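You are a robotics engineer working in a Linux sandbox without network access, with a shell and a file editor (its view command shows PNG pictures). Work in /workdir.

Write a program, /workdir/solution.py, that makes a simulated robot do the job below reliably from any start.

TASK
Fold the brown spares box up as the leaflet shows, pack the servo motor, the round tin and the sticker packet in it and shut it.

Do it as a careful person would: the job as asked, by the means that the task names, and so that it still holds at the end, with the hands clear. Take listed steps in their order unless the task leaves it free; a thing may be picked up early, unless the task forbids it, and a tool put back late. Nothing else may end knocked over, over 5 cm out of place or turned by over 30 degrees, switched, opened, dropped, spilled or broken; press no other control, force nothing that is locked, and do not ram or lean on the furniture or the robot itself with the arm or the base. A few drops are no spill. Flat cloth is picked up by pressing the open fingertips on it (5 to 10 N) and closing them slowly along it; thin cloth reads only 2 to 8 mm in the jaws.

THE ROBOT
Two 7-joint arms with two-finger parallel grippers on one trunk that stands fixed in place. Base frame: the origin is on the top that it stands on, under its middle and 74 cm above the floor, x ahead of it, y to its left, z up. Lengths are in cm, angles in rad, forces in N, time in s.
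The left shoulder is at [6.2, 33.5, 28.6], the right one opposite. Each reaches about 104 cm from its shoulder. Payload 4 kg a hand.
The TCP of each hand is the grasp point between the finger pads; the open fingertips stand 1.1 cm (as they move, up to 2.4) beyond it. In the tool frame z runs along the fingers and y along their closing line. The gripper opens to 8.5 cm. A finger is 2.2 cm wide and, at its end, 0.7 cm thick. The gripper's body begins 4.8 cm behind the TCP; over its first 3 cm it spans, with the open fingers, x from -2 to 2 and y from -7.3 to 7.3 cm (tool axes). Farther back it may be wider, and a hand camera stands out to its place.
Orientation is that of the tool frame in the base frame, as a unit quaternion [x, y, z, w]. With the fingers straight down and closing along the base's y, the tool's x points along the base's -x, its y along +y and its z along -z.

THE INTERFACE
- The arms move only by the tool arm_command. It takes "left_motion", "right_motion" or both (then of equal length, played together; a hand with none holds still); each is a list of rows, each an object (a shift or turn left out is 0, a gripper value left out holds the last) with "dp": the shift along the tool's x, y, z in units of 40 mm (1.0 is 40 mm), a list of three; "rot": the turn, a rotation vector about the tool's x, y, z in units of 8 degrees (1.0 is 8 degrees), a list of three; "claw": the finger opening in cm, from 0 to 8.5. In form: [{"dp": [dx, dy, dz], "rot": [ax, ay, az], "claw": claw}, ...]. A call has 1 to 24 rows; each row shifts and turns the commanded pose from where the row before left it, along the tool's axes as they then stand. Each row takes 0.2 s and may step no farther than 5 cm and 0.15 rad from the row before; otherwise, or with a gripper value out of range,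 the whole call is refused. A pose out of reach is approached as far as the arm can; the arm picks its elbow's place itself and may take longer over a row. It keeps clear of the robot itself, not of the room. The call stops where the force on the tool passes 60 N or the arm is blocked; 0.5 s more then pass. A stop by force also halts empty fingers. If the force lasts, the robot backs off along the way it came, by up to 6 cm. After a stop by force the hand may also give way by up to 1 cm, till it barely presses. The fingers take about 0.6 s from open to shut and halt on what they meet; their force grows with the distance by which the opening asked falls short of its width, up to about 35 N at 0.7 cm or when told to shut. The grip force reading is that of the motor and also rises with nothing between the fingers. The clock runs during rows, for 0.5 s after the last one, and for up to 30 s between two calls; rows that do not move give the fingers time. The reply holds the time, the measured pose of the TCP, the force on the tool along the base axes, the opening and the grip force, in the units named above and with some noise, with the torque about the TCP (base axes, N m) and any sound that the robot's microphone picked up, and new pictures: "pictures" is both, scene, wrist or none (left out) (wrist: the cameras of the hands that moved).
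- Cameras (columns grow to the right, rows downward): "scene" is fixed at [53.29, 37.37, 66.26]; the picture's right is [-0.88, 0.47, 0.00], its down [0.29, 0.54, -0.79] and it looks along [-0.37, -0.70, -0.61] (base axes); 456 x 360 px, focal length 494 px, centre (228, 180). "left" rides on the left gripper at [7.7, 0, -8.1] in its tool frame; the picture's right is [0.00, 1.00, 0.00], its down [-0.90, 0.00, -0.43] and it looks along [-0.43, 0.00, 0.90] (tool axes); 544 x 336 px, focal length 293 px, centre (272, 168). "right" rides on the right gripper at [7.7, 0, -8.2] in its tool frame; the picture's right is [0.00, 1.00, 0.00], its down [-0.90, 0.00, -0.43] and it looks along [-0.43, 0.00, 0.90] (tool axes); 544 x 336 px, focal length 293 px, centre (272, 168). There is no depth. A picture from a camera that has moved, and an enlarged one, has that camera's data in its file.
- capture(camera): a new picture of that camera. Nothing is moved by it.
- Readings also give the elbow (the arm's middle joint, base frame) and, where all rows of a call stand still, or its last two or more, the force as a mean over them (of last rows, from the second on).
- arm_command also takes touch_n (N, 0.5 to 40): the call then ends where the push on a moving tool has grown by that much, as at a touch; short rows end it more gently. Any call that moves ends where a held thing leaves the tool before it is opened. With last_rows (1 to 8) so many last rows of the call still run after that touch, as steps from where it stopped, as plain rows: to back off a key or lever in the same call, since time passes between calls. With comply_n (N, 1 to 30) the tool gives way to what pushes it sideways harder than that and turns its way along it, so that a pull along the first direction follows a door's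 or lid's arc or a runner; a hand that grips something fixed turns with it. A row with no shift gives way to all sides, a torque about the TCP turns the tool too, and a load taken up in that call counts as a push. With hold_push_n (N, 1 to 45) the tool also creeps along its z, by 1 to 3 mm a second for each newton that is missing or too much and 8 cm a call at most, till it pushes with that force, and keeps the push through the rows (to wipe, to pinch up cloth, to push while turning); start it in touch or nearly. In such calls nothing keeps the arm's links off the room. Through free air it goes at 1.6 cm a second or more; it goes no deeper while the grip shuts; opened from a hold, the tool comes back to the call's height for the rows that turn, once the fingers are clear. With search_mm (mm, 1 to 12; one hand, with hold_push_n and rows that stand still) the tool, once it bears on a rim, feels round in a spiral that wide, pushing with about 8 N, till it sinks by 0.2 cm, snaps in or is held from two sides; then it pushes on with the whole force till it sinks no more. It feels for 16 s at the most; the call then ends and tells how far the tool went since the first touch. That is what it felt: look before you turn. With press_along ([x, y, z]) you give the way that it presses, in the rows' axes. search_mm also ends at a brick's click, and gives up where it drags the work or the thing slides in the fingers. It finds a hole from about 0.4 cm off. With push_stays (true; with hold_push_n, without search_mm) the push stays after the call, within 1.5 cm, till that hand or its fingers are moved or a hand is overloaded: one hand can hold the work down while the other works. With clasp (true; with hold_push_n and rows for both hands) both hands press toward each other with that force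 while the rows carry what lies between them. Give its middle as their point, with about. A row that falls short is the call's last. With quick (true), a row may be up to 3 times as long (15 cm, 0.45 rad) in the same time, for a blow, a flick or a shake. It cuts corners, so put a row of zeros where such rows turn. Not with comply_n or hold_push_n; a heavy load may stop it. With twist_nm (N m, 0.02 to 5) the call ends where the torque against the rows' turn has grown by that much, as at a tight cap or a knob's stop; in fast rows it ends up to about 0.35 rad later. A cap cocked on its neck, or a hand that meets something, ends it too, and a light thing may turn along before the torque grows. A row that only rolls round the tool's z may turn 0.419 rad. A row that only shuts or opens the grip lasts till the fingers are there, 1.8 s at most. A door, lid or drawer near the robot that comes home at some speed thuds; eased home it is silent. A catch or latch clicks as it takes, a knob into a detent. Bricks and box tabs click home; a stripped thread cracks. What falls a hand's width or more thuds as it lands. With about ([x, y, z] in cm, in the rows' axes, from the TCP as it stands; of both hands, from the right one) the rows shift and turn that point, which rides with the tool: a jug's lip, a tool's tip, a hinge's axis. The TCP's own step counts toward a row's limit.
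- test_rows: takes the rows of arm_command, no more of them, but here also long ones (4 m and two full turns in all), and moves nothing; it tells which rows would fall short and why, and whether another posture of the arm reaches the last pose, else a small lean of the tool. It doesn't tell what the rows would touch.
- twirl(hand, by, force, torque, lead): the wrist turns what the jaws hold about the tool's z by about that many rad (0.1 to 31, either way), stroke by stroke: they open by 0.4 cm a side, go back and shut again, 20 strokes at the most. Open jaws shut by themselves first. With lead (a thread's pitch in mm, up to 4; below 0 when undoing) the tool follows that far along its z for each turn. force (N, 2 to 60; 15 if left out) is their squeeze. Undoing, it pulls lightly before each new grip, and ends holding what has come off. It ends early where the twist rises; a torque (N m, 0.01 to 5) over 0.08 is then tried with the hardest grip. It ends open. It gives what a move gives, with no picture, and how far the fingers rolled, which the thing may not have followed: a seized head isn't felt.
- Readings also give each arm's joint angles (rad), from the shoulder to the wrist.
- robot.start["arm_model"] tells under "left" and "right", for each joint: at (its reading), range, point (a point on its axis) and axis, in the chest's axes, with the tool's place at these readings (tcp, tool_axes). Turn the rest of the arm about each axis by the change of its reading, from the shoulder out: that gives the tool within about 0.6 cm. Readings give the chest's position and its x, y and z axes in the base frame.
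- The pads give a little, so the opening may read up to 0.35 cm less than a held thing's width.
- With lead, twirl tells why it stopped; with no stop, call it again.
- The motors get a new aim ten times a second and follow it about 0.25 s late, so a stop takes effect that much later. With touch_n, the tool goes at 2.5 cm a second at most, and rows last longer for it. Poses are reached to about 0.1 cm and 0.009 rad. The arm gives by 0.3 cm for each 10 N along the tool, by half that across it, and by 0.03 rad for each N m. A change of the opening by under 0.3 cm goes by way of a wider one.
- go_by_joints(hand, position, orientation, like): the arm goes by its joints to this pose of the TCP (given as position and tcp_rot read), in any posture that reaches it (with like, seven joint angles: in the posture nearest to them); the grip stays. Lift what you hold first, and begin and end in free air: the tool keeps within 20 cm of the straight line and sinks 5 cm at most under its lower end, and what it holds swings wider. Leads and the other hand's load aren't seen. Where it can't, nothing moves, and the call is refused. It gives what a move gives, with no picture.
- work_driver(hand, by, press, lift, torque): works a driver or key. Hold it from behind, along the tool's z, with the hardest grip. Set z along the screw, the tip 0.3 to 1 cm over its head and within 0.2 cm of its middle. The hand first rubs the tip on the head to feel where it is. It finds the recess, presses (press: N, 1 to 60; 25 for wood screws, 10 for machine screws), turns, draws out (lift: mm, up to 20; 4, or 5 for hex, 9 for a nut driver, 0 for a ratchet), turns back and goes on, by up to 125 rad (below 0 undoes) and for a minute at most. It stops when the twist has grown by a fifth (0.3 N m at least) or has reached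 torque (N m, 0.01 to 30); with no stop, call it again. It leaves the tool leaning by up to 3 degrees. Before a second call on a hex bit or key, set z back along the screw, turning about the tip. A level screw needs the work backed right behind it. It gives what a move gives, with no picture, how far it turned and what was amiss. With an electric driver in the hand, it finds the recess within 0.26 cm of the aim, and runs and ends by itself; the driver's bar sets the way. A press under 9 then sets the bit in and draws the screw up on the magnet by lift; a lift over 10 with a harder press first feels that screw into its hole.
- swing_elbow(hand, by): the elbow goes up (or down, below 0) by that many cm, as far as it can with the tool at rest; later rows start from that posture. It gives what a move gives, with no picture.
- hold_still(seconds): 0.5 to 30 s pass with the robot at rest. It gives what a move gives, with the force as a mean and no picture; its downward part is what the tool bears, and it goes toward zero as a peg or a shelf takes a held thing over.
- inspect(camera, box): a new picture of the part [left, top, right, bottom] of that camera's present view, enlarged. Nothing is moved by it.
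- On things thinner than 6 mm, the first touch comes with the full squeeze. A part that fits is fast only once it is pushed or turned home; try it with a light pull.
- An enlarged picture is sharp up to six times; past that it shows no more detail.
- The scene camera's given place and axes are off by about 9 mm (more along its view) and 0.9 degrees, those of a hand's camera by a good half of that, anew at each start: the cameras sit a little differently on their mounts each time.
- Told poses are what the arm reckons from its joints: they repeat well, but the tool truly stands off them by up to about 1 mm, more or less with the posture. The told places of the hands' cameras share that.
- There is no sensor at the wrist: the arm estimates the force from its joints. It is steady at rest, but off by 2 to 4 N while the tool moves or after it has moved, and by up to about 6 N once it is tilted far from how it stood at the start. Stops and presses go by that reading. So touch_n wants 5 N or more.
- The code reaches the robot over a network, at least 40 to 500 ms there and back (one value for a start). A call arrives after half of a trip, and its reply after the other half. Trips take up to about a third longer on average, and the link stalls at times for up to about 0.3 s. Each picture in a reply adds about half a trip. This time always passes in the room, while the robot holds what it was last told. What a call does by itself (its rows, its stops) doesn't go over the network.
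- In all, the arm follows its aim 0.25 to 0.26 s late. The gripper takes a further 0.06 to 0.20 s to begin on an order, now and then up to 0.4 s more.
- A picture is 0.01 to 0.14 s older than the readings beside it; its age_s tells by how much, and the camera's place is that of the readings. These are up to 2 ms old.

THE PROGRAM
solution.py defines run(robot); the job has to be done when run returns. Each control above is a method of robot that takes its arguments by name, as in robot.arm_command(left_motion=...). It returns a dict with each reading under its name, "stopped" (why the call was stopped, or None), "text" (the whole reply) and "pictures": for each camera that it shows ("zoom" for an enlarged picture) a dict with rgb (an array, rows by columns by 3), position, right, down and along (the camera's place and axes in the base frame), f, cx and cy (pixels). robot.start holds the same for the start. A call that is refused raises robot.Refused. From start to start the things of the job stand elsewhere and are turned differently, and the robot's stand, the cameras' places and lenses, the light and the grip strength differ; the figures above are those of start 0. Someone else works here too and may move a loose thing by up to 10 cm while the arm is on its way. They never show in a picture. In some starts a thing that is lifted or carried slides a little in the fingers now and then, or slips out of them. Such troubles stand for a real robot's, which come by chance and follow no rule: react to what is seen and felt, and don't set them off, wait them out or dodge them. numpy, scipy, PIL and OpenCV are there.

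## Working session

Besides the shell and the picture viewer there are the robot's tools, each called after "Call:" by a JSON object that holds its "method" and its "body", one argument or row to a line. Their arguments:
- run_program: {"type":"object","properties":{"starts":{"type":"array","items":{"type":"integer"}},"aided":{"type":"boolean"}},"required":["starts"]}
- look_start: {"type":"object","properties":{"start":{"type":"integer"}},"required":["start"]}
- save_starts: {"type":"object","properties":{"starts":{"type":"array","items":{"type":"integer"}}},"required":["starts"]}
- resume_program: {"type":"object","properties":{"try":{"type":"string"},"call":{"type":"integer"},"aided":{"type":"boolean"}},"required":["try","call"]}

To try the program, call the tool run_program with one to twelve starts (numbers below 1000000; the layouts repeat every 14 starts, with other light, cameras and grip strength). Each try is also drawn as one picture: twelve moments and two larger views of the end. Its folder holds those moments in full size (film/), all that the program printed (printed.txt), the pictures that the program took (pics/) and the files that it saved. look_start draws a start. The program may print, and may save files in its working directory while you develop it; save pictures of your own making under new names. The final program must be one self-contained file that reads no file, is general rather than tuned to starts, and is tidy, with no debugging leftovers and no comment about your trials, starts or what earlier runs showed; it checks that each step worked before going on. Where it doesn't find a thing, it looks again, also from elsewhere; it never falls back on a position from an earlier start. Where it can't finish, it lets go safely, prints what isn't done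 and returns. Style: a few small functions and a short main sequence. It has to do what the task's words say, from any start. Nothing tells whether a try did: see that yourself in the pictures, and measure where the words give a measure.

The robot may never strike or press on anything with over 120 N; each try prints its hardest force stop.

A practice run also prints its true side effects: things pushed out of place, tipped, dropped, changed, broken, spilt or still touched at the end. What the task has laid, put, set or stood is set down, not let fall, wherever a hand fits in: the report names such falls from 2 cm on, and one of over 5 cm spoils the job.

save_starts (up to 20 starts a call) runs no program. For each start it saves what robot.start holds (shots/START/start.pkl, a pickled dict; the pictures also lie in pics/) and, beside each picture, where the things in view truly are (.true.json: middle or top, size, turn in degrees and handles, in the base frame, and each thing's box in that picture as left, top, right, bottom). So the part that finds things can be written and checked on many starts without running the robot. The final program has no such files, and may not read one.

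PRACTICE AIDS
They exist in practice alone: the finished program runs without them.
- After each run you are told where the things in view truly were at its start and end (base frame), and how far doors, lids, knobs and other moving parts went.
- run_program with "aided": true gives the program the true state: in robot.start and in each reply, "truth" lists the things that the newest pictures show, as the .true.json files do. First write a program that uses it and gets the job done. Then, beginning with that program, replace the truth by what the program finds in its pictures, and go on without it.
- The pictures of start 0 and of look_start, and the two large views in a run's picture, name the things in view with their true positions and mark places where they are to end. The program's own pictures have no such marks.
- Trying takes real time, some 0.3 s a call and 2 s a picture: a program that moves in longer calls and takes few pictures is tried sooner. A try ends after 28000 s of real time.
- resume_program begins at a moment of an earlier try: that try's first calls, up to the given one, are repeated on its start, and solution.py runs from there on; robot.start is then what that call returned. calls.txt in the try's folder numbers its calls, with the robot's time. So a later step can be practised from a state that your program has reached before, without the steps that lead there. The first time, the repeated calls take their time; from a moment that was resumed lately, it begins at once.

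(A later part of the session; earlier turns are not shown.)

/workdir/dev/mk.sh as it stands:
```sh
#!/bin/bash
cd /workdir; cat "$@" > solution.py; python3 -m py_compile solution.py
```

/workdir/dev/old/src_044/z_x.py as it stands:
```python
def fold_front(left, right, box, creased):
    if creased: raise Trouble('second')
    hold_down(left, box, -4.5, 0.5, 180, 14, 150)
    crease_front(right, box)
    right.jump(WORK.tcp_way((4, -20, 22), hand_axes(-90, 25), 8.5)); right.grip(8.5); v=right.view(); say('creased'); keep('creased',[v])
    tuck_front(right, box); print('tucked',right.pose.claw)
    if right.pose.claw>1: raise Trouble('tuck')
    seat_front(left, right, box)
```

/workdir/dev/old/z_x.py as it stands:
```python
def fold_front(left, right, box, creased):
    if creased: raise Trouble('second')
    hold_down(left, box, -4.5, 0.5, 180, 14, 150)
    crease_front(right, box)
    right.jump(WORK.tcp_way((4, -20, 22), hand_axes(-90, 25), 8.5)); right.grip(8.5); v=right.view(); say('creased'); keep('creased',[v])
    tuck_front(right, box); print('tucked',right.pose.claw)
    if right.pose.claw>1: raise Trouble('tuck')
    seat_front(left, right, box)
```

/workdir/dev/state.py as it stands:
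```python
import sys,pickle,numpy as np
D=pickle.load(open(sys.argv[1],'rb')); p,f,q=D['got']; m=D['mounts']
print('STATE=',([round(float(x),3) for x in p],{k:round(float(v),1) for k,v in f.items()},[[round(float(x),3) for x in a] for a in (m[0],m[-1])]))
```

```bash
cd /workdir; cat src/z_log.py src/z_trace.py src/z_x.py; dev/mk.sh src/[a-f]_*.py src/z_log.py; ls shots; ls runs | tail -20
```

```text
import pickle, traceback
np.set_printoptions(precision=1, suppress=True, linewidth=200)
_log=open('log.txt','w'); _print=print
def print(*a):
    _log.write(' '.join(str(x) for x in a)+'\n'); _log.flush()
    if a and str(a[0]).startswith(('Not done','The box','Traceback')): _print(*a)
NAMES={'right side':'side+','left side':'side-','right front ear':'front ear+','left front ear':'front ear-','right back ear':'back ear+','left back ear':'back ear-','front wall':'front wall','wall top':'wall top','inner wall':'inner wall','back wall':'back wall','lid':'lid','right lid wing':'wing+','left lid wing':'wing-','lid flap':'flap'}
ABBR={'side+':'S+','side-':'S-','front ear+':'FE+','front ear-':'FE-','back ear+':'BE+','back ear-':'BE-','front wall':'FW','wall top':'WT','inner wall':'IW','back wall':'BW','lid':'LID','wing+':'W+','wing-':'W-','flap':'FL'}
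TRUE={}; COUNT=[0]
class Spy:
    def __init__(s,robot): s.r=robot; s.start=robot.start; s.Refused=robot.Refused
    def __getattr__(s,name):
        def f(**kw):
            COUNT[0]+=1
            try: r=getattr(s.r,name)(**kw)
            except s.Refused as e: COUNT[0]-=1; print('refused',name,str(e)[:200]); raise
            for x in r.get('truth') or []: TRUE[x['name'].replace('brown spares box ','')]=x
            if r.get('stopped') and 'as much as was asked' not in r['stopped']: print(f'[{COUNT[0]}]','lost' if 'held thing left' in r['stopped'] else r['stopped'][:100])
            for l in r['text'].split('\n'):
                if l.startswith('heard') or 'out of reach' in l: print(f'[{COUNT[0]}]',l[:150])
            for h in ('left','right'):
                if h+'_ft_force' in r and np.linalg.norm(r[h+"_ft_force"])>42: print(f'[{COUNT[0]}] F',h,np.round(r[h+'_ft_force']),np.array(r[h+'_position']))
            return r
        return f
_measure=measure_card
def measure_card(views,box,fold,creases):
    r=_measure(views,box,fold,creases)
    tf={v:TRUE[k]['now'] for k,v in NAMES.items() if k in TRUE}
    print(f'[{COUNT[0]}]',r[0].pose,f'q{r[2]:.2f}',*[f'{ABBR[k]}={r[1][k]:.0f}'+(f'({tf[k]:.0f})' if k in tf else '') for k in creases])
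    pickle.dump(dict(pics=[v.picture for v in views],mounts=[v.mount.copy() for v in views],box=box.pose,fold=dict(fold),creases=creases,got=(r[0].pose,r[1],r[2]),true=tf),open(f'v{COUNT[0]:03d}_look.pkl','wb'))
    return r
_cal=Job.calibrate
def calibrate(job):
    try: _cal(job)
    finally: print(f'[{COUNT[0]}] cal',job.box.pose,*[str(a.mount.round(1)) for a in job.arms])
Job.calibrate=calibrate
def _wrap(name,find):
    def f(view):
        t=find(view)
        if sys._getframe(1).f_code.co_name in('find_thing','pack','take'):
            print(f'[{COUNT[0]}]',name[:9],t.centre[:2],f'{t.azimuth:.0f} d{t.doubt:.1f}')
            pickle.dump(dict(pics=[view.picture],mounts=[view.mount.copy()]),open(f'v{COUNT[0]:03d}_thing.pkl','wb'))
        return t
    return f
import sys
for _k in KINDS: KINDS[_k]=KINDS[_k]._replace(find=_wrap(_k,KINDS[_k].find))
_lg=Job.let_go
def let_go(job): print(f'[{COUNT[0]}] LETGO',sys.exc_info()[1]); _lg(job)
Job.let_go=let_go
_run=run
def run(robot):
    try: _run(Spy(robot))
    except Exception: print(traceback.format_exc())
SAID={}
def short(arms,label='',cams=('right',)):
    for c in cams: arms[0].robot.capture(camera=c)
    f={v:TRUE[k]['now'] for k,v in NAMES.items() if k in TRUE}; out=[]; b=TRUE['brown spares box']
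    for k,v in f.items():
        if abs(v-SAID.get(k,0))>1.5: SAID[k]=v; out.append(f'{ABBR[k]}={v:.0f}')
    for k,v,t in (('x',b['centre'][0],0.15),('y',b['centre'][1],0.15),('az',b['yaw']-90,0.9),('tilt',b['tilt'],0.9)):
        if abs(v-SAID.get(k,0))>t: SAID[k]=v; out.append(f'{k}={v:.1f}')
    print(label,*out,*[f'{h[0]}{np.round(F)}' for h,F in FORCE.items() if np.linalg.norm(F)>5])
FORCE={}
_note=Arm.note
def note(s,r):
    _note(s,r)
    for h in('left','right'): FORCE[h]=np.array(r[h+'_ft_force'])
Arm.note=note
_go=Arm.go
TRACE=[]
def go(s,*path,**k):
    if not TRACE: return _go(s,*path,**k)
    if all(w is path[0] or (np.allclose(w.p,path[0].p) and w.claw==path[0].claw) for w in path):
        r=_go(s,*path,**k); short([s],f'{s.name[0]}z{s.pose.p[2]:.1f}o{s.pose.claw:.1f}',TRACE); return r
    for i,w in enumerate(path):
        r=_go(s,w,**k); short([s],f'{i}',TRACE)
    return r
Arm.go=go
def bare(robot,pose,fold=None,mounts=None):
    job=Job.__new__(Job); job.left,job.right=job.arms=Arm(robot,'left',1),Arm(robot,'right',-1)
    job.box=Frame(*pose); job.fold={**FLAT,**(fold or {})}
    if mounts: job.left.mount[:],job.right.mount[:]=mounts
    return job
STATE= ([35.535, -17.314, 1.725], {'front wall': 89.6, 'wall top': 90.2, 'inner wall': 90.0, 'back wall': 0.0, 'lid': 0.0, 'flap': 0.0, 'side+': 92.6, 'front ear+': 94.6, 'back ear+': 93.0, 'wing+': 0.0, 'side-': 92.5, 'front ear-': 95.4, 'back ear-': 93.6, 'wing-': 0.0}, [[0.203, 0.002, 0.185, 0.008, 0.289, -0.528], [0.262, -0.057, -0.175, 0.281, 0.401, -0.005]])
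N=[0,0]
_gt=go_together
def go_together(arms,ends):
    N[1]+=1
    if N[1]==4: print('TEST open right'); arms[1].grip(3); ends=(ends[0],ends[1].opened(3)); _gt(arms,ends); arms[1].go(arms[1].aim.back(8)); arms[1].grip(0); return
    _gt(arms,ends)
_g2=Arm.go
def go(s,*p,**k):
    r=_g2(s,*p,**k)
    if s.name=='left' and len(p)==5 and k.get('swing')==0.1 and not N[0]:
        N[0]=1; print('TEST open left'); s.grip(1.5); s.go(s.aim.back(4)); s.grip(0)
    return r
Arm.go=go
def _run(robot):
    job=bare(robot,*STATE)
    fold_lid(job); fill_box(job); shut_box(job); print('The box OK')
0
1
10
11
12
13
2
3
4
5
6
7
8
9
043_start5
044_start1
044_start3
044_start4
044_start7
045_start14
045_start15
045_start16
046_start14
047_start14
048_start14
049_start19
049_start20
049_start23
049_start26
049_start28
049_start29
050_start28
051_start28
052_start28
```

Call:
{"method": "run_program", "body": {
  "starts": [17,18,21,24,25,27,42]
}}

```text
start 17: the program ran to its end; ended at 963 s after 377 calls; force stops 0; side effects: none; picture: runs/053_start17/film.png
truly, at the start (base frame, cm): brown spares box middle [34.7, -20.5, 0.1], turned 91.0 degrees; servo motor middle [28.8, -41.4, 1.0], turned -92.0 degrees; brown spares box inside top [34.6, -20.5, 0.2], turned 91.0 degrees; round tin middle [37.8, -39.8, 1.0], turned -11.0 degrees; brown spares box right side middle [34.4, -9.7, 0.1], turned to -0.0 degrees (shut 90.0, open 0.0); brown spares box right front ear middle [44.6, -9.5, 0.1], turned to -0.0 degrees (shut 90.0, open 0.0); brown spares box right back ear middle [24.4, -10.0, 0.1], turned to 0.0 degrees (shut 90.0, open 0.0); brown spares box front wall middle [44.8, -20.2, 0.1], turned to -0.0 degrees (shut 90.0, open 0.0); brown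 spares box wall top middle [47.7, -20.2, 0.1], turned to -0.0 degrees (shut 90.0, open 0.0); brown spares box back wall middle [24.6, -20.7, 0.1], turned to -0.0 degrees (shut 90.0, open 0.0); brown spares box inner wall middle [50.6, -20.1, 0.1], turned to -0.0 degrees (shut 90.0, open 0.0); brown spares box right lid wing middle [14.2, -11.1, 0.1], turned to 0.0 degrees (shut 90.0, open 0.0); brown spares box left front ear middle [45.1, -30.9, 0.1], turned to -0.0 degrees (shut 90.0, open 0.0); brown spares box left side middle [35.0, -31.2, 0.1], turned to -0.0 degrees (shut 90.0, open 0.0); brown spares box lid middle [14.8, -20.9, 0.1], turned to -0.0 degrees (shut 90.0, open 0.0); brown spares box left back ear middle [24.9, -31.4, 0.1], turned to 0.0 degrees (shut 90.0, open 0.0)
truly, at the end (base frame, cm): brown spares box left lid wing middle [36.1, -24.9, 3.4], turned to 93.9 degrees (shut 90.0, open 0.0); brown spares box left side middle [36.3, -25.4, 2.8], turned to 89.2 degrees (shut 90.0, open 0.0); brown spares box right lid wing middle [36.8, -9.6, 3.4], turned to 92.6 degrees (shut 90.0, open 0.0); brown spares box right side middle [37.0, -9.2, 2.8], turned to 89.7 degrees (shut 90.0, open 0.0); brown spares box lid middle [36.1, -17.2, 5.4], turned to 92.1 degrees (shut 90.0, open 0.0); brown spares box back wall middle [29.1, -16.9, 2.8], turned to 87.7 degrees (shut 90.0, open 0.0); brown spares box wall top middle [43.9, -17.6, 5.4], turned to 86.4 degrees (shut 90.0, open 0.0); brown spares box lid flap middle [43.2, -17.6, 3.2], turned to 87.7 degrees (shut 90.0, open 0.0); brown spares box inner wall middle [43.6, -17.6, 2.8], turned to 92.8 degrees (shut 90.0, open 0.0); brown spares box front wall middle [44.1, -17.6, 2.8], turned to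 89.5 degrees (shut 90.0, open 0.0); red t-shirt middle [22.5, 29.8, 2.6], its own corners (two of the hem, then the upper outer ends) [[28.0, 32.1, 0.6], [25.4, 27.4, 0.2], [21.6, 33.1, 0.1], [22.6, 15.2, 0.7]], the middle of its top edge [18.5, 26.0, 0.2], 20% lying open
truly, parts that move: brown spares box right side turns from 90 (shut) to 0 (open) degrees: -0 at the start, -0 to 146.9 on the way, 89.7 at the end; brown spares box right front ear turns from 90 (shut) to 0 (open) degrees: -0 at the start, -22 to 159.3 on the way, 89.6 at the end; brown spares box right back ear turns from 90 (shut) to 0 (open) degrees: 0 at the start, -22 to 159.1 on the way, 89.5 at the end; brown spares box front wall turns from 90 (shut) to 0 (open) degrees: -0 at the start, -0.1 to 90.5 on the way, 89.5 at the end; brown spares box wall top turns from 90 (shut) to 0 (open) degrees: -0 at the start, -0 to 88.1 on the way, 86.4 at the end; brown spares box back wall turns from 90 (shut) to 0 (open) degrees: -0 at the start, -2.6 to 90.5 on the way, 87.7 at the end; brown spares box inner wall turns from 90 (shut) to 0 (open) degrees: -0 at the start, -0 to 126.4 on the way, 92.8 at the end; brown spares box right lid wing turns from 90 (shut) to 0 (open) degrees: 0 at the start, 0 to 160 on the way, 92.6 at the end
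The box is folded, packed and shut.

start 18: the program ran to its end; ended at 646 s after 248 calls; force stops 0; side effects: none; picture: runs/053_start18/film.png
truly, at the start (base frame, cm): brown spares box middle [28.8, -22.8, 0.1], turned 98.0 degrees; servo motor middle [41.0, -44.0, 1.0], turned -32.0 degrees; brown spares box inside top [28.7, -22.8, 0.2], turned 98.0 degrees; round tin middle [30.2, -42.2, 1.0], turned -117.0 degrees; sticker packet middle [19.0, -42.6, 0.9], turned -51.0 degrees; brown spares box right front ear middle [37.5, -10.8, 0.1], turned to -0.0 degrees (shut 90.0, open 0.0); brown spares box inner wall middle [44.6, -20.7, 0.1], turned to -0.0 degrees (shut 90.0, open 0.0); brown spares box wall top middle [41.7, -21.0, 0.1], turned to -0.0 degrees (shut 90.0, open 0.0); brown spares box front wall middle [38.9, -21.4, 0.1], turned to -0.0 degrees (shut 90.0, open 0.0); brown spares box left front ear middle [40.3, -32.1, 0.1], turned to -0.0 degrees (shut 90.0, open 0.0); brown spares box right side middle [27.4, -12.1, 0.1], turned to -0.0 degrees (shut 90.0, open 0.0); brown spares box left side middle [30.3, -33.4, 0.1], turned to -0.0 degrees (shut 90.0, open 0.0); brown spares box left back ear middle [20.3, -34.7, 0.1], turned to 0.0 degrees (shut 90.0, open 0.0); brown spares box right back ear middle [17.5, -13.5, 0.1], turned to 0.0 degrees (shut 90.0, open 0.0); brown spares box back wall middle [18.8, -24.1, 0.1], turned to -0.0 degrees (shut 90.0, open 0.0)
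truly, at the end (base frame, cm): brown spares box middle [35.1, -17.3, 0.1], turned 90.0 degrees; servo motor middle [41.0, -44.0, 1.0], turned -32.0 degrees; brown spares box inside top [35.0, -17.3, 0.2], turned 90.0 degrees; round tin middle [30.2, -42.2, 1.0], turned -117.0 degrees; sticker packet middle [19.0, -42.6, 0.9], turned -51.0 degrees; brown spares box left side middle [35.1, -25.4, 2.8], turned to 88.9 degrees (shut 90.0, open 0.0); brown spares box right side middle [35.1, -9.1, 2.8], turned to 88.0 degrees (shut 90.0, open 0.0); brown spares box left back ear middle [28.0, -22.6, 2.8], turned to 92.6 degrees (shut 90.0, open 0.0); brown spares box right back ear middle [28.1, -11.9, 2.8], turned to 94.1 degrees (shut 90.0, open 0.0); brown spares box left front ear middle [42.4, -22.5, 2.8], turned to 88.9 degrees (shut 90.0, open 0.0); brown spares box inner wall middle [43.3, -17.3, 5.5], turned to 71.4 degrees (shut 90.0, open 0.0); brown spares box right front ear middle [42.4, -12.0, 2.8], turned to 88.8 degrees (shut 90.0, open 0.0); brown spares box wall top middle [45.8, -17.3, 4.5], turned to 40.7 degrees (shut 90.0, open 0.0); brown spares box left lid wing middle [14.9, -27.1, 0.1], turned to 0.1 degrees (shut 90.0, open 0.0); red t-shirt middle [22.5, 24.8, 2.6], its own corners (two of the hem, then the upper outer ends) [[28.0, 27.1, 0.6], [25.4, 22.4, 0.2], [21.6, 28.1, 0.1], [22.6, 10.2, 0.7]], the middle of its top edge [18.5, 21.0, 0.2], 20% lying open; brown spares box right lid wing middle [14.9, -7.4, 0.1], turned to 0.1 degrees (shut 90.0, open 0.0)
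truly, parts that move: brown spares box right front ear turns from 90 (shut) to 0 (open) degrees: -0 at the start, -20 to 159.8 on the way, 88.8 at the end; brown spares box inner wall turns from 90 (shut) to 0 (open) degrees: -0 at the start, -0.1 to 126.2 on the way, 71.4 at the end; brown spares box wall top turns from 90 (shut) to 0 (open) degrees: -0 at the start, -0.1 to 74.9 on the way, 40.7 at the end; brown spares box front wall turns from 90 (shut) to 0 (open) degrees: -0 at the start, -0.1 to 90.5 on the way, 52 at the end; brown spares box left front ear turns from 90 (shut) to 0 (open) degrees: -0 at the start, -24 to 158.6 on the way, 88.9 at the end; brown spares box right side turns from 90 (shut) to 0 (open) degrees: -0 at the start, -0 to 146.2 on the way, 88 at the end; brown spares box left side turns from 90 (shut) to 0 (open) degrees: -0 at the start, -0 to 147.6 on the way, 88.9 at the end; brown spares box left back ear turns from 90 (shut) to 0 (open) degrees: 0 at the start, -24 to 158.5 on the way, 92.6 at the end
Not done: folding the tray, folding the lid, packing, shutting the box (the front wall's tabs did not click home).

start 21: the program ran to its end; ended at 983 s after 394 calls; force stops 0; side effects: none; picture: runs/053_start21/film.png
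truly, at the start (base frame, cm): brown spares box middle [29.0, -25.7, 0.1], turned 117.0 degrees; servo motor middle [38.6, -50.0, 1.0], turned -85.0 degrees; brown spares box inside top [28.9, -25.7, 0.2], turned 117.0 degrees; round tin middle [26.2, -48.5, 1.0], turned 65.0 degrees; sticker packet middle [10.1, -51.3, 0.9], turned 37.0 degrees; brown spares box inner wall middle [43.1, -18.4, 0.1], turned to -0.0 degrees (shut 90.0, open 0.0); brown spares box wall top middle [40.6, -19.7, 0.1], turned to -0.0 degrees (shut 90.0, open 0.0); brown spares box left front ear middle [43.0, -30.6, 0.1], turned to -0.0 degrees (shut 90.0, open 0.0); brown spares box left side middle [33.9, -35.2, 0.1], turned to -0.0 degrees (shut 90.0, open 0.0); brown spares box front wall middle [38.0, -21.0, 0.1], turned to -0.0 degrees (shut 90.0, open 0.0); brown spares box right front ear middle [33.2, -11.5, 0.1], turned to -0.0 degrees (shut 90.0, open 0.0); brown spares box left back ear middle [25.0, -39.8, 0.1], turned to 0.0 degrees (shut 90.0, open 0.0); brown spares box right side middle [24.1, -16.1, 0.1], turned to -0.0 degrees (shut 90.0, open 0.0)
truly, at the end (base frame, cm): brown spares box left lid wing middle [37.0, -24.2, 3.2], turned to 94.9 degrees (shut 90.0, open 0.0); brown spares box right lid wing middle [36.1, -9.0, 3.2], turned to 92.4 degrees (shut 90.0, open 0.0); brown spares box left side middle [37.3, -24.8, 2.8], turned to 89.3 degrees (shut 90.0, open 0.0); brown spares box right side middle [36.3, -8.6, 2.8], turned to 89.8 degrees (shut 90.0, open 0.0); brown spares box lid middle [36.2, -16.7, 5.3], turned to 93.0 degrees (shut 90.0, open 0.0); brown spares box back wall middle [29.2, -17.1, 2.8], turned to 87.8 degrees (shut 90.0, open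 0.0); brown spares box wall top middle [44.0, -16.2, 5.4], turned to 88.2 degrees (shut 90.0, open 0.0); red t-shirt middle [22.5, 19.8, 2.6], its own corners (two of the hem, then the upper outer ends) [[28.0, 22.1, 0.6], [25.4, 17.4, 0.2], [21.6, 23.1, 0.1], [22.6, 5.2, 0.7]], the middle of its top edge [18.5, 16.0, 0.2], 20% lying open; brown spares box lid flap middle [43.4, -16.3, 3.0], turned to 86.9 degrees (shut 90.0, open 0.0); brown spares box inner wall middle [43.7, -16.3, 2.8], turned to 91.0 degrees (shut 90.0, open 0.0); brown spares box front wall middle [44.2, -16.2, 2.8], turned to 89.5 degrees (shut 90.0, open 0.0)
truly, parts that move: brown spares box inner wall turns from 90 (shut) to 0 (open) degrees: -0 at the start, -0 to 126.6 on the way, 91 at the end; brown spares box wall top turns from 90 (shut) to 0 (open) degrees: -0 at the start, -0 to 89.9 on the way, 88.2 at the end; brown spares box left front ear turns from 90 (shut) to 0 (open) degrees: -0 at the start, -22.8 to 156.7 on the way, 89.6 at the end; brown spares box left side turns from 90 (shut) to 0 (open) degrees: -0 at the start, -0 to 147.2 on the way, 89.3 at the end; brown spares box front wall turns from 90 (shut) to 0 (open) degrees: -0 at the start, -0.1 to 90.5 on the way, 89.5 at the end; brown spares box right front ear turns from 90 (shut) to 0 (open) degrees: -0 at the start, -14.4 to 159.9 on the way, 89.6 at the end; brown spares box left back ear turns from 90 (shut) to 0 (open) degrees: 0 at the start, -22.8 to 159.9 on the way, 89.6 at the end; brown spares box right side turns from 90 (shut) to 0 (open) degrees: -0 at the start, -0 to 144.8 on the way, 89.8 at the end
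The box is folded, packed and shut.

start 24: the program ran to its end; ended at 1128 s after 377 calls; force stops 0; side effects: none; picture: runs/053_start24/film.png
truly, at the start (base frame, cm): brown spares box middle [26.1, -20.7, 0.1], turned 106.0 degrees; servo motor middle [33.0, -41.1, 1.0], turned -68.0 degrees; brown spares box inside top [26.0, -20.7, 0.2], turned 106.0 degrees; round tin middle [40.7, -43.9, 1.0], turned -127.0 degrees; brown spares box inner wall middle [41.4, -16.3, 0.1], turned to -0.0 degrees (shut 90.0, open 0.0); brown spares box wall top middle [38.6, -17.0, 0.1], turned to -0.0 degrees (shut 90.0, open 0.0); brown spares box right front ear middle [32.9, -7.5, 0.1], turned to -0.0 degrees (shut 90.0, open 0.0); brown spares box front wall middle [35.9, -17.9, 0.1], turned to -0.0 degrees (shut 90.0, open 0.0); brown spares box left front ear middle [38.9, -28.1, 0.1], turned to -0.0 degrees (shut 90.0, open 0.0); brown spares box right side middle [23.1, -10.3, 0.1], turned to -0.0 degrees (shut 90.0, open 0.0); brown spares box left side middle [29.1, -31.0, 0.1], turned to -0.0 degrees (shut 90.0, open 0.0)
truly, at the end (base frame, cm): brown spares box left lid wing middle [37.7, -24.2, 3.4], turned to 96.3 degrees (shut 90.0, open 0.0); brown spares box right lid wing middle [37.1, -9.1, 3.4], turned to 93.1 degrees (shut 90.0, open 0.0); brown spares box left side middle [37.9, -24.8, 2.8], turned to 89.3 degrees (shut 90.0, open 0.0); brown spares box right side middle [37.3, -8.6, 2.8], turned to 89.3 degrees (shut 90.0, open 0.0); brown spares box lid middle [37.0, -16.7, 5.4], turned to 92.2 degrees (shut 90.0, open 0.0); brown spares box back wall middle [30.0, -17.0, 2.8], turned to 87.7 degrees (shut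 90.0, open 0.0); brown spares box wall top middle [44.8, -16.4, 5.4], turned to 89.7 degrees (shut 90.0, open 0.0); brown spares box lid flap middle [44.2, -16.5, 3.2], turned to 87.6 degrees (shut 90.0, open 0.0); brown spares box inner wall middle [44.6, -16.5, 2.8], turned to 89.5 degrees (shut 90.0, open 0.0); brown spares box front wall middle [45.1, -16.4, 2.8], turned to 89.5 degrees (shut 90.0, open 0.0); red t-shirt middle [22.5, 29.8, 2.6], its own corners (two of the hem, then the upper outer ends) [[28.0, 32.1, 0.6], [25.4, 27.4, 0.2], [21.6, 33.1, 0.1], [22.6, 15.2, 0.7]], the middle of its top edge [18.5, 26.0, 0.2], 20% lying open
truly, parts that move: brown spares box inner wall turns from 90 (shut) to 0 (open) degrees: -0 at the start, -0 to 126.6 on the way, 89.5 at the end; brown spares box wall top turns from 90 (shut) to 0 (open) degrees: -0 at the start, -0 to 91.5 on the way, 89.7 at the end; brown spares box right front ear turns from 90 (shut) to 0 (open) degrees: -0 at the start, -17.1 to 157.9 on the way, 89.6 at the end; brown spares box front wall turns from 90 (shut) to 0 (open) degrees: -0 at the start, -0.1 to 90.5 on the way, 89.5 at the end; brown spares box left front ear turns from 90 (shut) to 0 (open) degrees: -0 at the start, -21.8 to 158.3 on the way, 89.6 at the end; brown spares box right side turns from 90 (shut) to 0 (open) degrees: -0 at the start, -0 to 145.2 on the way, 89.3 at the end; brown spares box left side turns from 90 (shut) to 0 (open) degrees: -0 at the start, -0 to 146.8 on the way, 89.3 at the end; brown spares box left back ear turns from 90 (shut) to 0 (open) degrees: 0 at the start, -21.7 to 160.5 on the way, 89.5 at the end
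The box is folded, packed and shut.

start 25: the program ran to its end; ended at 1049 s after 388 calls; force stops 0; side effects: none; picture: runs/053_start25/film.png
truly, at the start (base frame, cm): brown spares box middle [28.2, -26.9, 0.1], turned 107.0 degrees; servo motor middle [38.0, -48.4, 1.0], turned 120.0 degrees; brown spares box inside top [28.1, -26.9, 0.2], turned 107.0 degrees; round tin middle [27.6, -47.3, 1.0], turned -157.0 degrees; sticker packet middle [19.8, -48.0, 0.9], turned -157.0 degrees; brown spares box left front ear middle [41.1, -34.1, 0.1], turned to -0.0 degrees (shut 90.0, open 0.0); brown spares box left side middle [31.4, -37.2, 0.1], turned to -0.0 degrees (shut 90.0, open 0.0); brown spares box left back ear middle [21.8, -40.1, 0.1], turned to 0.0 degrees (shut 90.0, open 0.0); brown spares box front wall middle [37.9, -23.9, 0.1], turned to -0.0 degrees (shut 90.0, open 0.0); brown spares box wall top middle [40.6, -23.0, 0.1], turned to -0.0 degrees (shut 90.0, open 0.0); brown spares box inner wall middle [43.4, -22.2, 0.1], turned to -0.0 degrees (shut 90.0, open 0.0); brown spares box right front ear middle [34.7, -13.6, 0.1], turned to -0.0 degrees (shut 90.0, open 0.0); brown spares box back wall middle [18.5, -29.9, 0.1], turned to -0.0 degrees (shut 90.0, open 0.0); brown spares box left lid wing middle [11.8, -42.2, 0.1], turned to 0.0 degrees (shut 90.0, open 0.0)
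truly, at the end (base frame, cm): brown spares box right lid wing middle [36.6, -9.0, 3.3], turned to 91.6 degrees (shut 90.0, open 0.0); brown spares box left lid wing middle [37.5, -24.2, 3.3], turned to 95.8 degrees (shut 90.0, open 0.0); brown spares box right side middle [36.8, -8.5, 2.8], turned to 89.3 degrees (shut 90.0, open 0.0); brown spares box left side middle [37.8, -24.8, 2.8], turned to 89.3 degrees (shut 90.0, open 0.0); brown spares box lid middle [36.7, -16.7, 5.4], turned to 92.4 degrees (shut 90.0, open 0.0); brown spares box back wall middle [29.7, -17.1, 2.8], turned to 88.0 degrees (shut 90.0, open 0.0); brown spares box wall top middle [44.5, -16.2, 5.4], turned to 87.9 degrees (shut 90.0, open 0.0); red t-shirt middle [22.5, 19.8, 2.6], its own corners (two of the hem, then the upper outer ends) [[28.0, 22.1, 0.6], [25.4, 17.4, 0.2], [21.6, 23.1, 0.1], [22.6, 5.2, 0.7]], the middle of its top edge [18.5, 16.0, 0.2], 20% lying open; brown spares box lid flap middle [43.9, -16.2, 3.1], turned to 87.5 degrees (shut 90.0, open 0.0); brown spares box inner wall middle [44.2, -16.2, 2.8], turned to 91.4 degrees (shut 90.0, open 0.0); brown spares box front wall middle [44.7, -16.2, 2.8], turned to 89.5 degrees (shut 90.0, open 0.0)
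truly, parts that move: brown spares box left front ear turns from 90 (shut) to 0 (open) degrees: -0 at the start, -23.4 to 158.2 on the way, 89.6 at the end; brown spares box left side turns from 90 (shut) to 0 (open) degrees: -0 at the start, -0 to 147.4 on the way, 89.3 at the end; brown spares box left back ear turns from 90 (shut) to 0 (open) degrees: 0 at the start, -23.4 to 159.2 on the way, 89.9 at the end; brown spares box front wall turns from 90 (shut) to 0 (open) degrees: -0 at the start, -0.1 to 90.5 on the way, 89.5 at the end; brown spares box wall top turns from 90 (shut) to 0 (open) degrees: -0 at the start, -0.1 to 89.6 on the way, 87.9 at the end; brown spares box inner wall turns from 90 (shut) to 0 (open) degrees: -0 at the start, -0.1 to 125.2 on the way, 91.4 at the end; brown spares box right front ear turns from 90 (shut) to 0 (open) degrees: -0 at the start, -14.5 to 158.8 on the way, 89.6 at the end; brown spares box back wall turns from 90 (shut) to 0 (open) degrees: -0 at the start, -2.7 to 90.5 on the way, 88 at the end
The box is folded, packed and shut.

start 27: the program ran to its end; ended at 1054 s after 381 calls; force stops 0; side effects: none; picture: runs/053_start27/film.png
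truly, at the start (base frame, cm): brown spares box middle [30.7, -26.9, 0.1], turned 109.0 degrees; servo motor middle [39.0, -50.0, 1.0], turned 110.0 degrees; brown spares box inside top [30.6, -27.0, 0.2], turned 109.0 degrees; round tin middle [28.7, -47.3, 1.0], turned -131.0 degrees; sticker packet middle [19.2, -50.5, 0.9], turned -15.0 degrees; brown spares box inner wall middle [45.7, -21.8, 0.1], turned to -0.0 degrees (shut 90.0, open 0.0); brown spares box right front ear middle [36.8, -13.5, 0.1], turned to -0.0 degrees (shut 90.0, open 0.0); brown spares box wall top middle [43.0, -22.7, 0.1], turned to -0.0 degrees (shut 90.0, open 0.0); brown spares box front wall middle [40.3, -23.6, 0.1], turned to -0.0 degrees (shut 90.0, open 0.0); brown spares box left front ear middle [43.8, -33.8, 0.1], turned to -0.0 degrees (shut 90.0, open 0.0); brown spares box left side middle [34.2, -37.1, 0.1], turned to -0.0 degrees (shut 90.0, open 0.0); brown spares box right side middle [27.2, -16.8, 0.1], turned to -0.0 degrees (shut 90.0, open 0.0); brown spares box left back ear middle [24.7, -40.3, 0.1], turned to 0.0 degrees (shut 90.0, open 0.0)
truly, at the end (base frame, cm): brown spares box left lid wing middle [36.8, -24.7, 3.3], turned to 94.4 degrees (shut 90.0, open 0.0); brown spares box left side middle [37.0, -25.3, 2.8], turned to 89.3 degrees (shut 90.0, open 0.0); brown spares box right lid wing middle [36.4, -9.5, 3.3], turned to 92.7 degrees (shut 90.0, open 0.0); brown spares box right side middle [36.6, -9.0, 2.8], turned to 89.9 degrees (shut 90.0, open 0.0); brown spares box lid middle [36.2, -17.2, 5.3], turned to 92.7 degrees (shut 90.0, open 0.0); brown spares box back wall middle [29.2, -17.3, 2.8], turned to 87.8 degrees (shut 90.0,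 open 0.0); brown spares box wall top middle [44.0, -16.9, 5.4], turned to 86.5 degrees (shut 90.0, open 0.0); red t-shirt middle [22.5, 19.8, 2.6], its own corners (two of the hem, then the upper outer ends) [[28.0, 22.1, 0.6], [25.4, 17.4, 0.2], [21.6, 23.1, 0.1], [22.6, 5.2, 0.7]], the middle of its top edge [18.5, 16.0, 0.2], 20% lying open; brown spares box lid flap middle [43.4, -17.0, 3.0], turned to 87.1 degrees (shut 90.0, open 0.0); brown spares box inner wall middle [43.7, -17.0, 2.8], turned to 92.7 degrees (shut 90.0, open 0.0); brown spares box front wall middle [44.3, -16.9, 2.8], turned to 89.5 degrees (shut 90.0, open 0.0)
truly, parts that move: brown spares box inner wall turns from 90 (shut) to 0 (open) degrees: -0 at the start, -0 to 126.7 on the way, 92.7 at the end; brown spares box right front ear turns from 90 (shut) to 0 (open) degrees: -0 at the start, -18.1 to 160.9 on the way, 89.6 at the end; brown spares box wall top turns from 90 (shut) to 0 (open) degrees: -0 at the start, -0.1 to 88.3 on the way, 86.5 at the end; brown spares box front wall turns from 90 (shut) to 0 (open) degrees: -0 at the start, -0.1 to 90.5 on the way, 89.5 at the end; brown spares box left front ear turns from 90 (shut) to 0 (open) degrees: -0 at the start, -26 to 157.4 on the way, 89.6 at the end; brown spares box left side turns from 90 (shut) to 0 (open) degrees: -0 at the start, -0 to 148.3 on the way, 89.3 at the end; brown spares box right side turns from 90 (shut) to 0 (open) degrees: -0 at the start, -0 to 145.6 on the way, 89.9 at the end; brown spares box left back ear turns from 90 (shut) to 0 (open) degrees: 0 at the start, -26 to 158 on the way, 89.5 at the end
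The box is folded, packed and shut.

start 42: the program ran to its end; ended at 1099 s after 377 calls; force stops 0; side effects: none; picture: runs/053_start42/film.png
truly, at the start (base frame, cm): brown spares box middle [29.2, -21.8, 0.1], turned 103.0 degrees; servo motor middle [27.0, -43.4, 1.0], turned 102.0 degrees; brown spares box inside top [29.0, -21.9, 0.2], turned 103.0 degrees; round tin middle [38.1, -45.8, 1.0], turned -90.0 degrees; sticker packet middle [18.7, -44.9, 0.9], turned 147.0 degrees; brown spares box right front ear middle [36.7, -9.1, 0.1], turned to -0.0 degrees (shut 90.0, open 0.0); brown spares box inner wall middle [44.6, -18.3, 0.1], turned to -0.0 degrees (shut 90.0, open 0.0); brown spares box wall top middle [41.8, -18.9, 0.1], turned to -0.0 degrees (shut 90.0, open 0.0); brown spares box left front ear middle [41.4, -30.0, 0.1], turned to -0.0 degrees (shut 90.0, open 0.0); brown spares box front wall middle [39.0, -19.6, 0.1], turned to -0.0 degrees (shut 90.0, open 0.0); brown spares box left side middle [31.5, -32.3, 0.1], turned to -0.0 degrees (shut 90.0, open 0.0); brown spares box right side middle [26.8, -11.3, 0.1], turned to -0.0 degrees (shut 90.0, open 0.0); brown spares box left back ear middle [21.7, -34.5, 0.1], turned to 0.0 degrees (shut 90.0, open 0.0)
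truly, at the end (base frame, cm): brown spares box left lid wing middle [37.7, -24.4, 3.4], turned to 95.6 degrees (shut 90.0, open 0.0); brown spares box right lid wing middle [37.1, -9.2, 3.4], turned to 91.2 degrees (shut 90.0, open 0.0); brown spares box left side middle [37.9, -25.0, 2.8], turned to 89.2 degrees (shut 90.0, open 0.0); brown spares box right side middle [37.2, -8.8, 2.8], turned to 89.6 degrees (shut 90.0, open 0.0); brown spares box lid middle [37.0, -16.9, 5.4], turned to 92.1 degrees (shut 90.0, open 0.0); brown spares box back wall middle [30.0, -17.2, 2.8], turned to 87.7 degrees (shut 90.0, open 0.0); brown spares box wall top middle [44.8, -16.6, 5.4], turned to 87.8 degrees (shut 90.0, open 0.0); brown spares box lid flap middle [44.2, -16.6, 3.2], turned to 87.8 degrees (shut 90.0, open 0.0); brown spares box inner wall middle [44.5, -16.6, 2.8], turned to 91.4 degrees (shut 90.0, open 0.0); brown spares box front wall middle [45.1, -16.6, 2.8], turned to 89.5 degrees (shut 90.0, open 0.0); red t-shirt middle [22.5, 24.8, 2.6], its own corners (two of the hem, then the upper outer ends) [[28.0, 27.1, 0.6], [25.4, 22.4, 0.2], [21.6, 28.1, 0.1], [22.6, 10.2, 0.7]], the middle of its top edge [18.5, 21.0, 0.2], 20% lying open
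truly, parts that move: brown spares box right front ear turns from 90 (shut) to 0 (open) degrees: -0 at the start, -18.8 to 159.9 on the way, 89.6 at the end; brown spares box inner wall turns from 90 (shut) to 0 (open) degrees: -0 at the start, -0.1 to 125.9 on the way, 91.4 at the end; brown spares box wall top turns from 90 (shut) to 0 (open) degrees: -0 at the start, -0.1 to 89.6 on the way, 87.8 at the end; brown spares box left front ear turns from 90 (shut) to 0 (open) degrees: -0 at the start, -19.9 to 158.5 on the way, 89.6 at the end; brown spares box front wall turns from 90 (shut) to 0 (open) degrees: -0 at the start, -0.1 to 90.5 on the way, 89.5 at the end; brown spares box left side turns from 90 (shut) to 0 (open) degrees: -0 at the start, -0 to 146.2 on the way, 89.2 at the end; brown spares box right side turns from 90 (shut) to 0 (open) degrees: -0 at the start, -0 to 145.8 on the way, 89.6 at the end; brown spares box left back ear turns from 90 (shut) to 0 (open) degrees: 0 at the start, -19.9 to 160.2 on the way, 89.5 at the end
The box is folded, packed and shut.
```

```bash
cd /workdir; for s in 18; do echo "== $s"; cat runs/053_start$s/log.txt | cut -c1-200; done; for s in 17 21 24 25 27 42; do echo "== $s"; grep -v "q0.[89]\|q1.0" runs/053_start$s/log.txt | cut -c1-150 | awk '{printf "%s | ",$0}END{print ""}'; done
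```

```text
== 18
[24] cal [ 29.  -22.7   7.5] [-0.2  0.1  0.  -0.2 -0.   0.4] [ 0.2  0.1 -0.4 -0.1 -0.1  0.1]
[34] [ 34.2 -17.9   2.9] q0.99
[40] lost
[45] [ 34.9 -16.7   0.7] q1.00
[63] cal [ 34.9 -16.7   0.5] [-0.2  0.1  0.1 -0.2 -0.   0.5] [ 0.3  0.1 -0.3 -0.1 -0.3  0.2]
[83] [ 34.9 -16.7   0.7] q0.95 S+=88
[103] [ 35.  -16.6   0.7] q0.89 S-=88
[120] [ 35.  -16.6   0.8] q0.90 S+=79 BE+=92
[137] [ 35.  -16.7   0.6] q0.92 S-=79 BE-=93
[154] [ 35.  -16.8   0.5] q0.96 FE+=97
[171] [ 35.  -16.9   0.5] q1.00 FE-=95
[186] [ 35.  -16.8   0.4] q1.00 S+=90 S-=90
[206] [ 35.1 -16.9   0.8] q0.97 FW=38 IW=49
[230] F left [-5. 12. 41.] [ 42.6 -12.5   7.9]
[231] F left [-7. 10. 42.] [ 42.4 -12.5   7.9]
[234] LETGO the front wall's tabs did not click home
[244] [ 35.2 -17.2  -0.3] q0.95 FW=58
[244] LETGO the front wall's tabs did not click home
Not done: folding the tray, folding the lid, packing, shutting the box (the front wall's tabs did not click home).
== 17
[24] cal [ 34.8 -20.6   0.7] [-0.2  0.1  1.2  0.4 -0.6  0.1] [-0.1 -0.2  0.3  0.1  0.3 -0.2] | [30] lost | [41] lost | [64] cal [ 34.8 -16.7  -0.2] [-0.2  0.2  1.3  0.5 -0.7  0.1] [-0.2 -0.3  0.3  0.1  0.4 -0.1] | [225] heard: click, click | [274] [ 36.2 -17.6  -1.3] q0.75 W-=106 | [274] [ 36.2 -17.6  -1.3] q0.75 W-=106 | [274] [ 36.2 -17.6  -1.3] q0.75 W-=106 | [274] [ 36.2 -17.6  -1.3] q0.75 W-=106 | [294] servo mot [-1.9  7.2] 90 d4.7 | [297] servo mot [ 28.2 -41.3] 87 d0.6 | [300] servo mot [ 28.2 -41.5] 87 d0.3 | [308] servo mot [ 32.6 -21. ] 177 d0.3 | [309] round tin [12.2 -3.1] 0 d5.5 | [312] round tin [ 37.8 -39.9] 0 d0.1 | [315] round tin [ 37.9 -40. ] 0 d0.2 | [323] round tin [ 39.  -17.8] 0 d0.2 | [324] sticker p [0. 0.] 0 dinf | [327] sticker p [ 17.  -38.2] 134 d0.2 | [330] sticker p [ 17.  -38.5] 134 d0.1 |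 [338] sticker p [ 35.6 -37.7] 180 d0.2 | [341] sticker p [ 35.8 -37.6] 180 d0.2 | [349] sticker p [ 33.  -14.2] 178 d0.2 | The box is folded, packed and shut. | 
== 21
[24] cal [ 29.2 -25.6  27.3] [-0.2 -0.9  0.1  0.3 -0.   0.1] [-0.2  0.   1.7  0.2  0.2 -0.2] | [29] lost | [35] [ 34.9 -17.9  14.9] q0.55 | [41] lost | [52] lost | [75] cal [ 34.9 -16.1   1.9] [-0.3 -1.   0.2  0.2  0.1  0.2] [-0.4  0.1  1.8  0.3  0.4 -0.3] | [233] lost | [236] heard: click, click | [306] servo mot [45.8 37.9] 90 d6.2 | [309] servo mot [ 38.4 -49.9] 94 d0.7 | [312] servo mot [ 38.3 -50. ] 95 d0.3 | [320] servo mot [ 33.3 -20.3] 180 d0.2 | [321] round tin [ 14.8 -43.1] 0 d4.9 | [324] round tin [ 26.5 -48.4] 0 d0.2 | [327] round tin [ 26.2 -48.5] 0 d0.2 | [336] round tin [ 39.2 -16.4] 0 d0.2 | [337] sticker p [0. 0.] 0 dinf | [340] sticker p [  9.8 -50.6] 34 d1.5 | [343] sticker p [ 10. -51.] 35 d0.5 | [346] sticker p [ 10.1 -51.3] 37 d0.1 | [354] sticker p [ 37.4 -36.4] 90 d0.3 | [357] sticker p [ 37.5 -36.5] 90 d0.2 | [365] sticker p [ 33.1 -13.6] 4 d0.2 | [382] lost | The box is folded, packed and shut. | 
== 24
[24] cal [ 26.3 -20.6  15.8] [-0.1 -0.3  0.4 -0.   0.  -0. ] [-0.1  0.5 -0.1 -0.4 -0.4  0.1] | [30] lost | [41] lost | [52] lost | [75] cal [ 35.  -16.2   1.5] [-0.1 -0.5  0.5 -0.2  0.1 -0. ] [-0.   0.5 -0.  -0.4 -0.5  0.1] | [236] heard: click, click | [264] [ 37.1 -17.1   1.1] q0.79 BW=67 | [264] [ 37.2 -13.9   2.8] q0.47 BW=63 | [272] [ 37.  -17.3   1.8] q0.75 W+=101 | [305] servo mot [58.4  2.2] 55 d5.0 | [308] servo mot [ 32.7 -41.2] 114 d0.8 | [311] servo mot [ 32.5 -41.3] 112 d0.5 | [319] servo mot [ 33.9 -20.8] 180 d0.4 | [320] round tin [ 19.8 -37.4] 0 d1.8 | [323] round tin [ 40.6 -43.8] 0 d0.1 | [326] round tin [ 40.8 -44. ] 0 d0.2 | [334] round tin [ 39.9 -17.1] 0 d0.2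 | [335] sticker p [ 23.4 -42.3] 119 d1.6 | [338] sticker p [ 23.  -41.6] 119 d0.2 | [341] sticker p [ 22.8 -41.8] 118 d0.1 | [349] sticker p [ 33.5 -13.8] 180 d0.2 | The box is folded, packed and shut. | 
== 25
[24] cal [ 28.4 -26.8  17.2] [ 0.2  0.5  0.3 -0.6  0.4 -0.4] [-0.3 -0.2  0.1  0.3 -0.3  0.1] | [40] lost | [51] lost | [74] cal [ 34.9 -16.5   1.5] [ 0.1  0.5  0.4 -0.6  0.5 -0.5] [-0.4 -0.1  0.1  0.3 -0.1 -0.1] | [234] heard: click, click | [304] servo mot [-1.6  6.5] 90 d5.4 | [307] servo mot [ 38.5 -48.2] 120 d1.0 | [310] servo mot [ 38.6 -48.3] 120 d0.3 | [318] servo mot [ 34.2 -19.9] 180 d0.2 | [319] round tin [15.5 -3.1] 0 d3.5 | [322] round tin [ 27.9 -47.2] 0 d0.2 | [325] round tin [ 27.9 -47.4] 0 d0.2 | [333] round tin [ 39.6 -16.8] 0 d0.2 | [334] sticker p [0. 0.] 0 dinf | [337] sticker p [ 20.2 -48. ] 24 d0.5 | [340] sticker p [ 19.9 -48.2] 24 d0.2 | [348] sticker p [ 38.2 -36.9] 90 d0.4 | [351] sticker p [ 38.3 -37. ] 90 d0.2 | [359] sticker p [ 33.5 -13.9] 4 d0.1 | [376] lost | The box is folded, packed and shut. | 
== 27
[24] cal [ 30.9 -26.8  19.1] [ 0.4 -0.3  0.3 -0.2 -0.2 -0.1] [ 0.  -0.1 -0.3 -0.   0.4 -0.1] | [29] lost | [41] lost | [52] lost | [75] cal [ 34.9 -16.2   1.6] [ 0.5 -0.4  0.3 -0.2 -0.3 -0.2] [-0.  -0.1 -0.3 -0.   0.4 -0.1] | [236] heard: click, click | [305] servo mot [46. 41.] 89 d6.7 | [308] servo mot [ 39.4 -49.7] 108 d1.0 | [311] servo mot [ 39.6 -50. ] 110 d0.5 | [319] servo mot [ 32.9 -19.8] 180 d0.4 | [320] round tin [16.2 -2.5] 0 d3.8 | [323] round tin [ 29.  -47.1] 0 d0.2 | [326] round tin [ 28.9 -47.4] 0 d0.2 | [334] round tin [ 39.  -16.6] 0 d0.2 | [335] sticker p [0. 0.] 0 dinf | [338] sticker p [ 20.7 -50.8] 69 d2.1 | [341] sticker p [ 19.2 -50.6] 166 d0.1 | [344] sticker p [ 19.3 -50.5] 165 d0.1 | [353] sticker p [ 32.8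 -13.9] 180 d0.1 | The box is folded, packed and shut. | 
== 42
[24] cal [ 29.2 -21.8  12.9] [-0.1 -0.1  0.4 -0.  -0.1 -0. ] [-0.2 -0.5  0.9  0.5 -0.2 -0.2] | [29] lost | [41] lost | [64] cal [ 34.9 -16.5   1.4] [-0.1 -0.1  0.4 -0.  -0.1 -0.1] [-0.2 -0.5  1.   0.5 -0.2 -0.3] | [224] heard: click, click | [294] servo mot [-2.5  8.2] 90 d7.5 | [297] servo mot [ 27.4 -43.2] 101 d0.7 | [300] servo mot [ 27.5 -43.3] 104 d0.3 | [308] servo mot [ 33.7 -19.8] 0 d0.2 | [309] round tin [ 23.2 -31.1] 0 d7.1 | [312] round tin [ 38.1 -45.6] 0 d0.2 | [315] round tin [ 38.2 -45.8] 0 d0.2 | [323] round tin [ 39.6 -16.8] 0 d0.1 | [324] sticker p [ 20.2 -44.9] 93 d1.1 | [327] sticker p [ 18.6 -44.8] 147 d0.1 | [330] sticker p [ 18.7 -44.8] 146 d0.1 | [338] sticker p [ 37.7 -37.1] 0 d0.2 | [341] sticker p [ 37.9 -37.1] 180 d0.2 | [349] sticker p [ 33.2 -14. ] 4 d0.1 | The box is folded, packed and shut. | 
```

View /workdir/runs/053_start18/film.png

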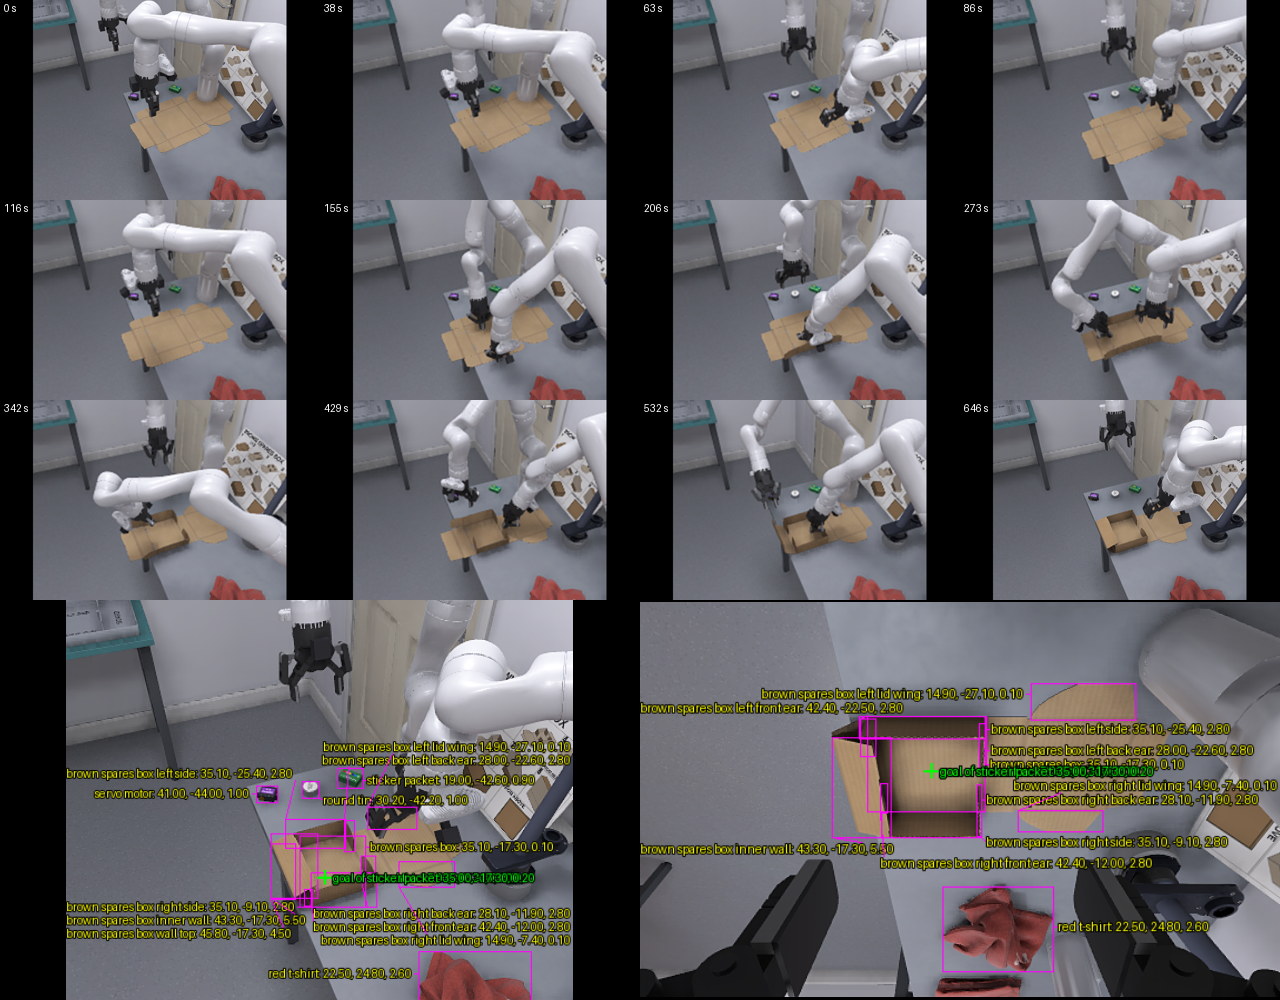

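```bash
cd /workdir; sed -n 200,240p runs/053_start18/calls.txt | cut -c1-220; python3 dev/state.py runs/053_start18/v206_look.pkl; ls runs/053_start18/film
```

```text
200 534.7 s arm_command
201 537.2 s go_by_joints
202 538.9 s arm_command
203 551.2 s go_by_joints
204 553.2 s arm_command
205 553.2 s capture
206 553.4 s capture
207 566.6 s go_by_joints
208 568.4 s arm_command
209 570.5 s arm_command
210 572.0 s arm_command
211 574.2 s go_by_joints
212 575.6 s arm_command
213 581.0 s arm_command
214 584.1 s arm_command
215 585.3 s arm_command
216 586.8 s arm_command
217 595.3 s go_by_joints
218 596.8 s arm_command
219 598.9 s arm_command
220 600.2 s arm_command
221 601.7 s arm_command
222 602.7 s arm_command
223 604.0 s arm_command
224 605.5 s arm_command
225 606.5 s arm_command
226 607.6 s arm_command
227 609.2 s arm_command
228 610.5 s arm_command
229 611.8 s arm_command
230 613.4 s arm_command
231 614.5 s arm_command
232 615.7 s arm_command
233 617.2 s arm_command
234 618.4 s arm_command
235 619.9 s arm_command
236 621.9 s arm_command
237 628.0 s arm_command
238 629.7 s arm_command
239 631.6 s go_by_joints
240 633.2 s arm_command
STATE= ([35.075, -16.928, 0.78], {'front wall': 37.9, 'wall top': 0.0, 'inner wall': 49.4, 'back wall': 0.0, 'lid': 0.0, 'flap': 0.0, 'side+': 89.8, 'front ear+': 97.7, 'back ear+': 92.2, 'wing+': 0.0, 'side-': 90.0, 'front ear-': 96.0, 'back ear-': 92.6, 'wing-': 0.0}, [[-0.189, 0.089, 0.07, -0.184, -0.032, 0.518], [0.342, 0.085, -0.299, -0.071, -0.32, 0.204]])
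00_0s.png
01_38s.png
02_63s.png
03_86s.png
04_116s.png
05_155s.png
06_206s.png
07_273s.png
08_342s.png
09_429s.png
10_532s.png
11_646s.png
```

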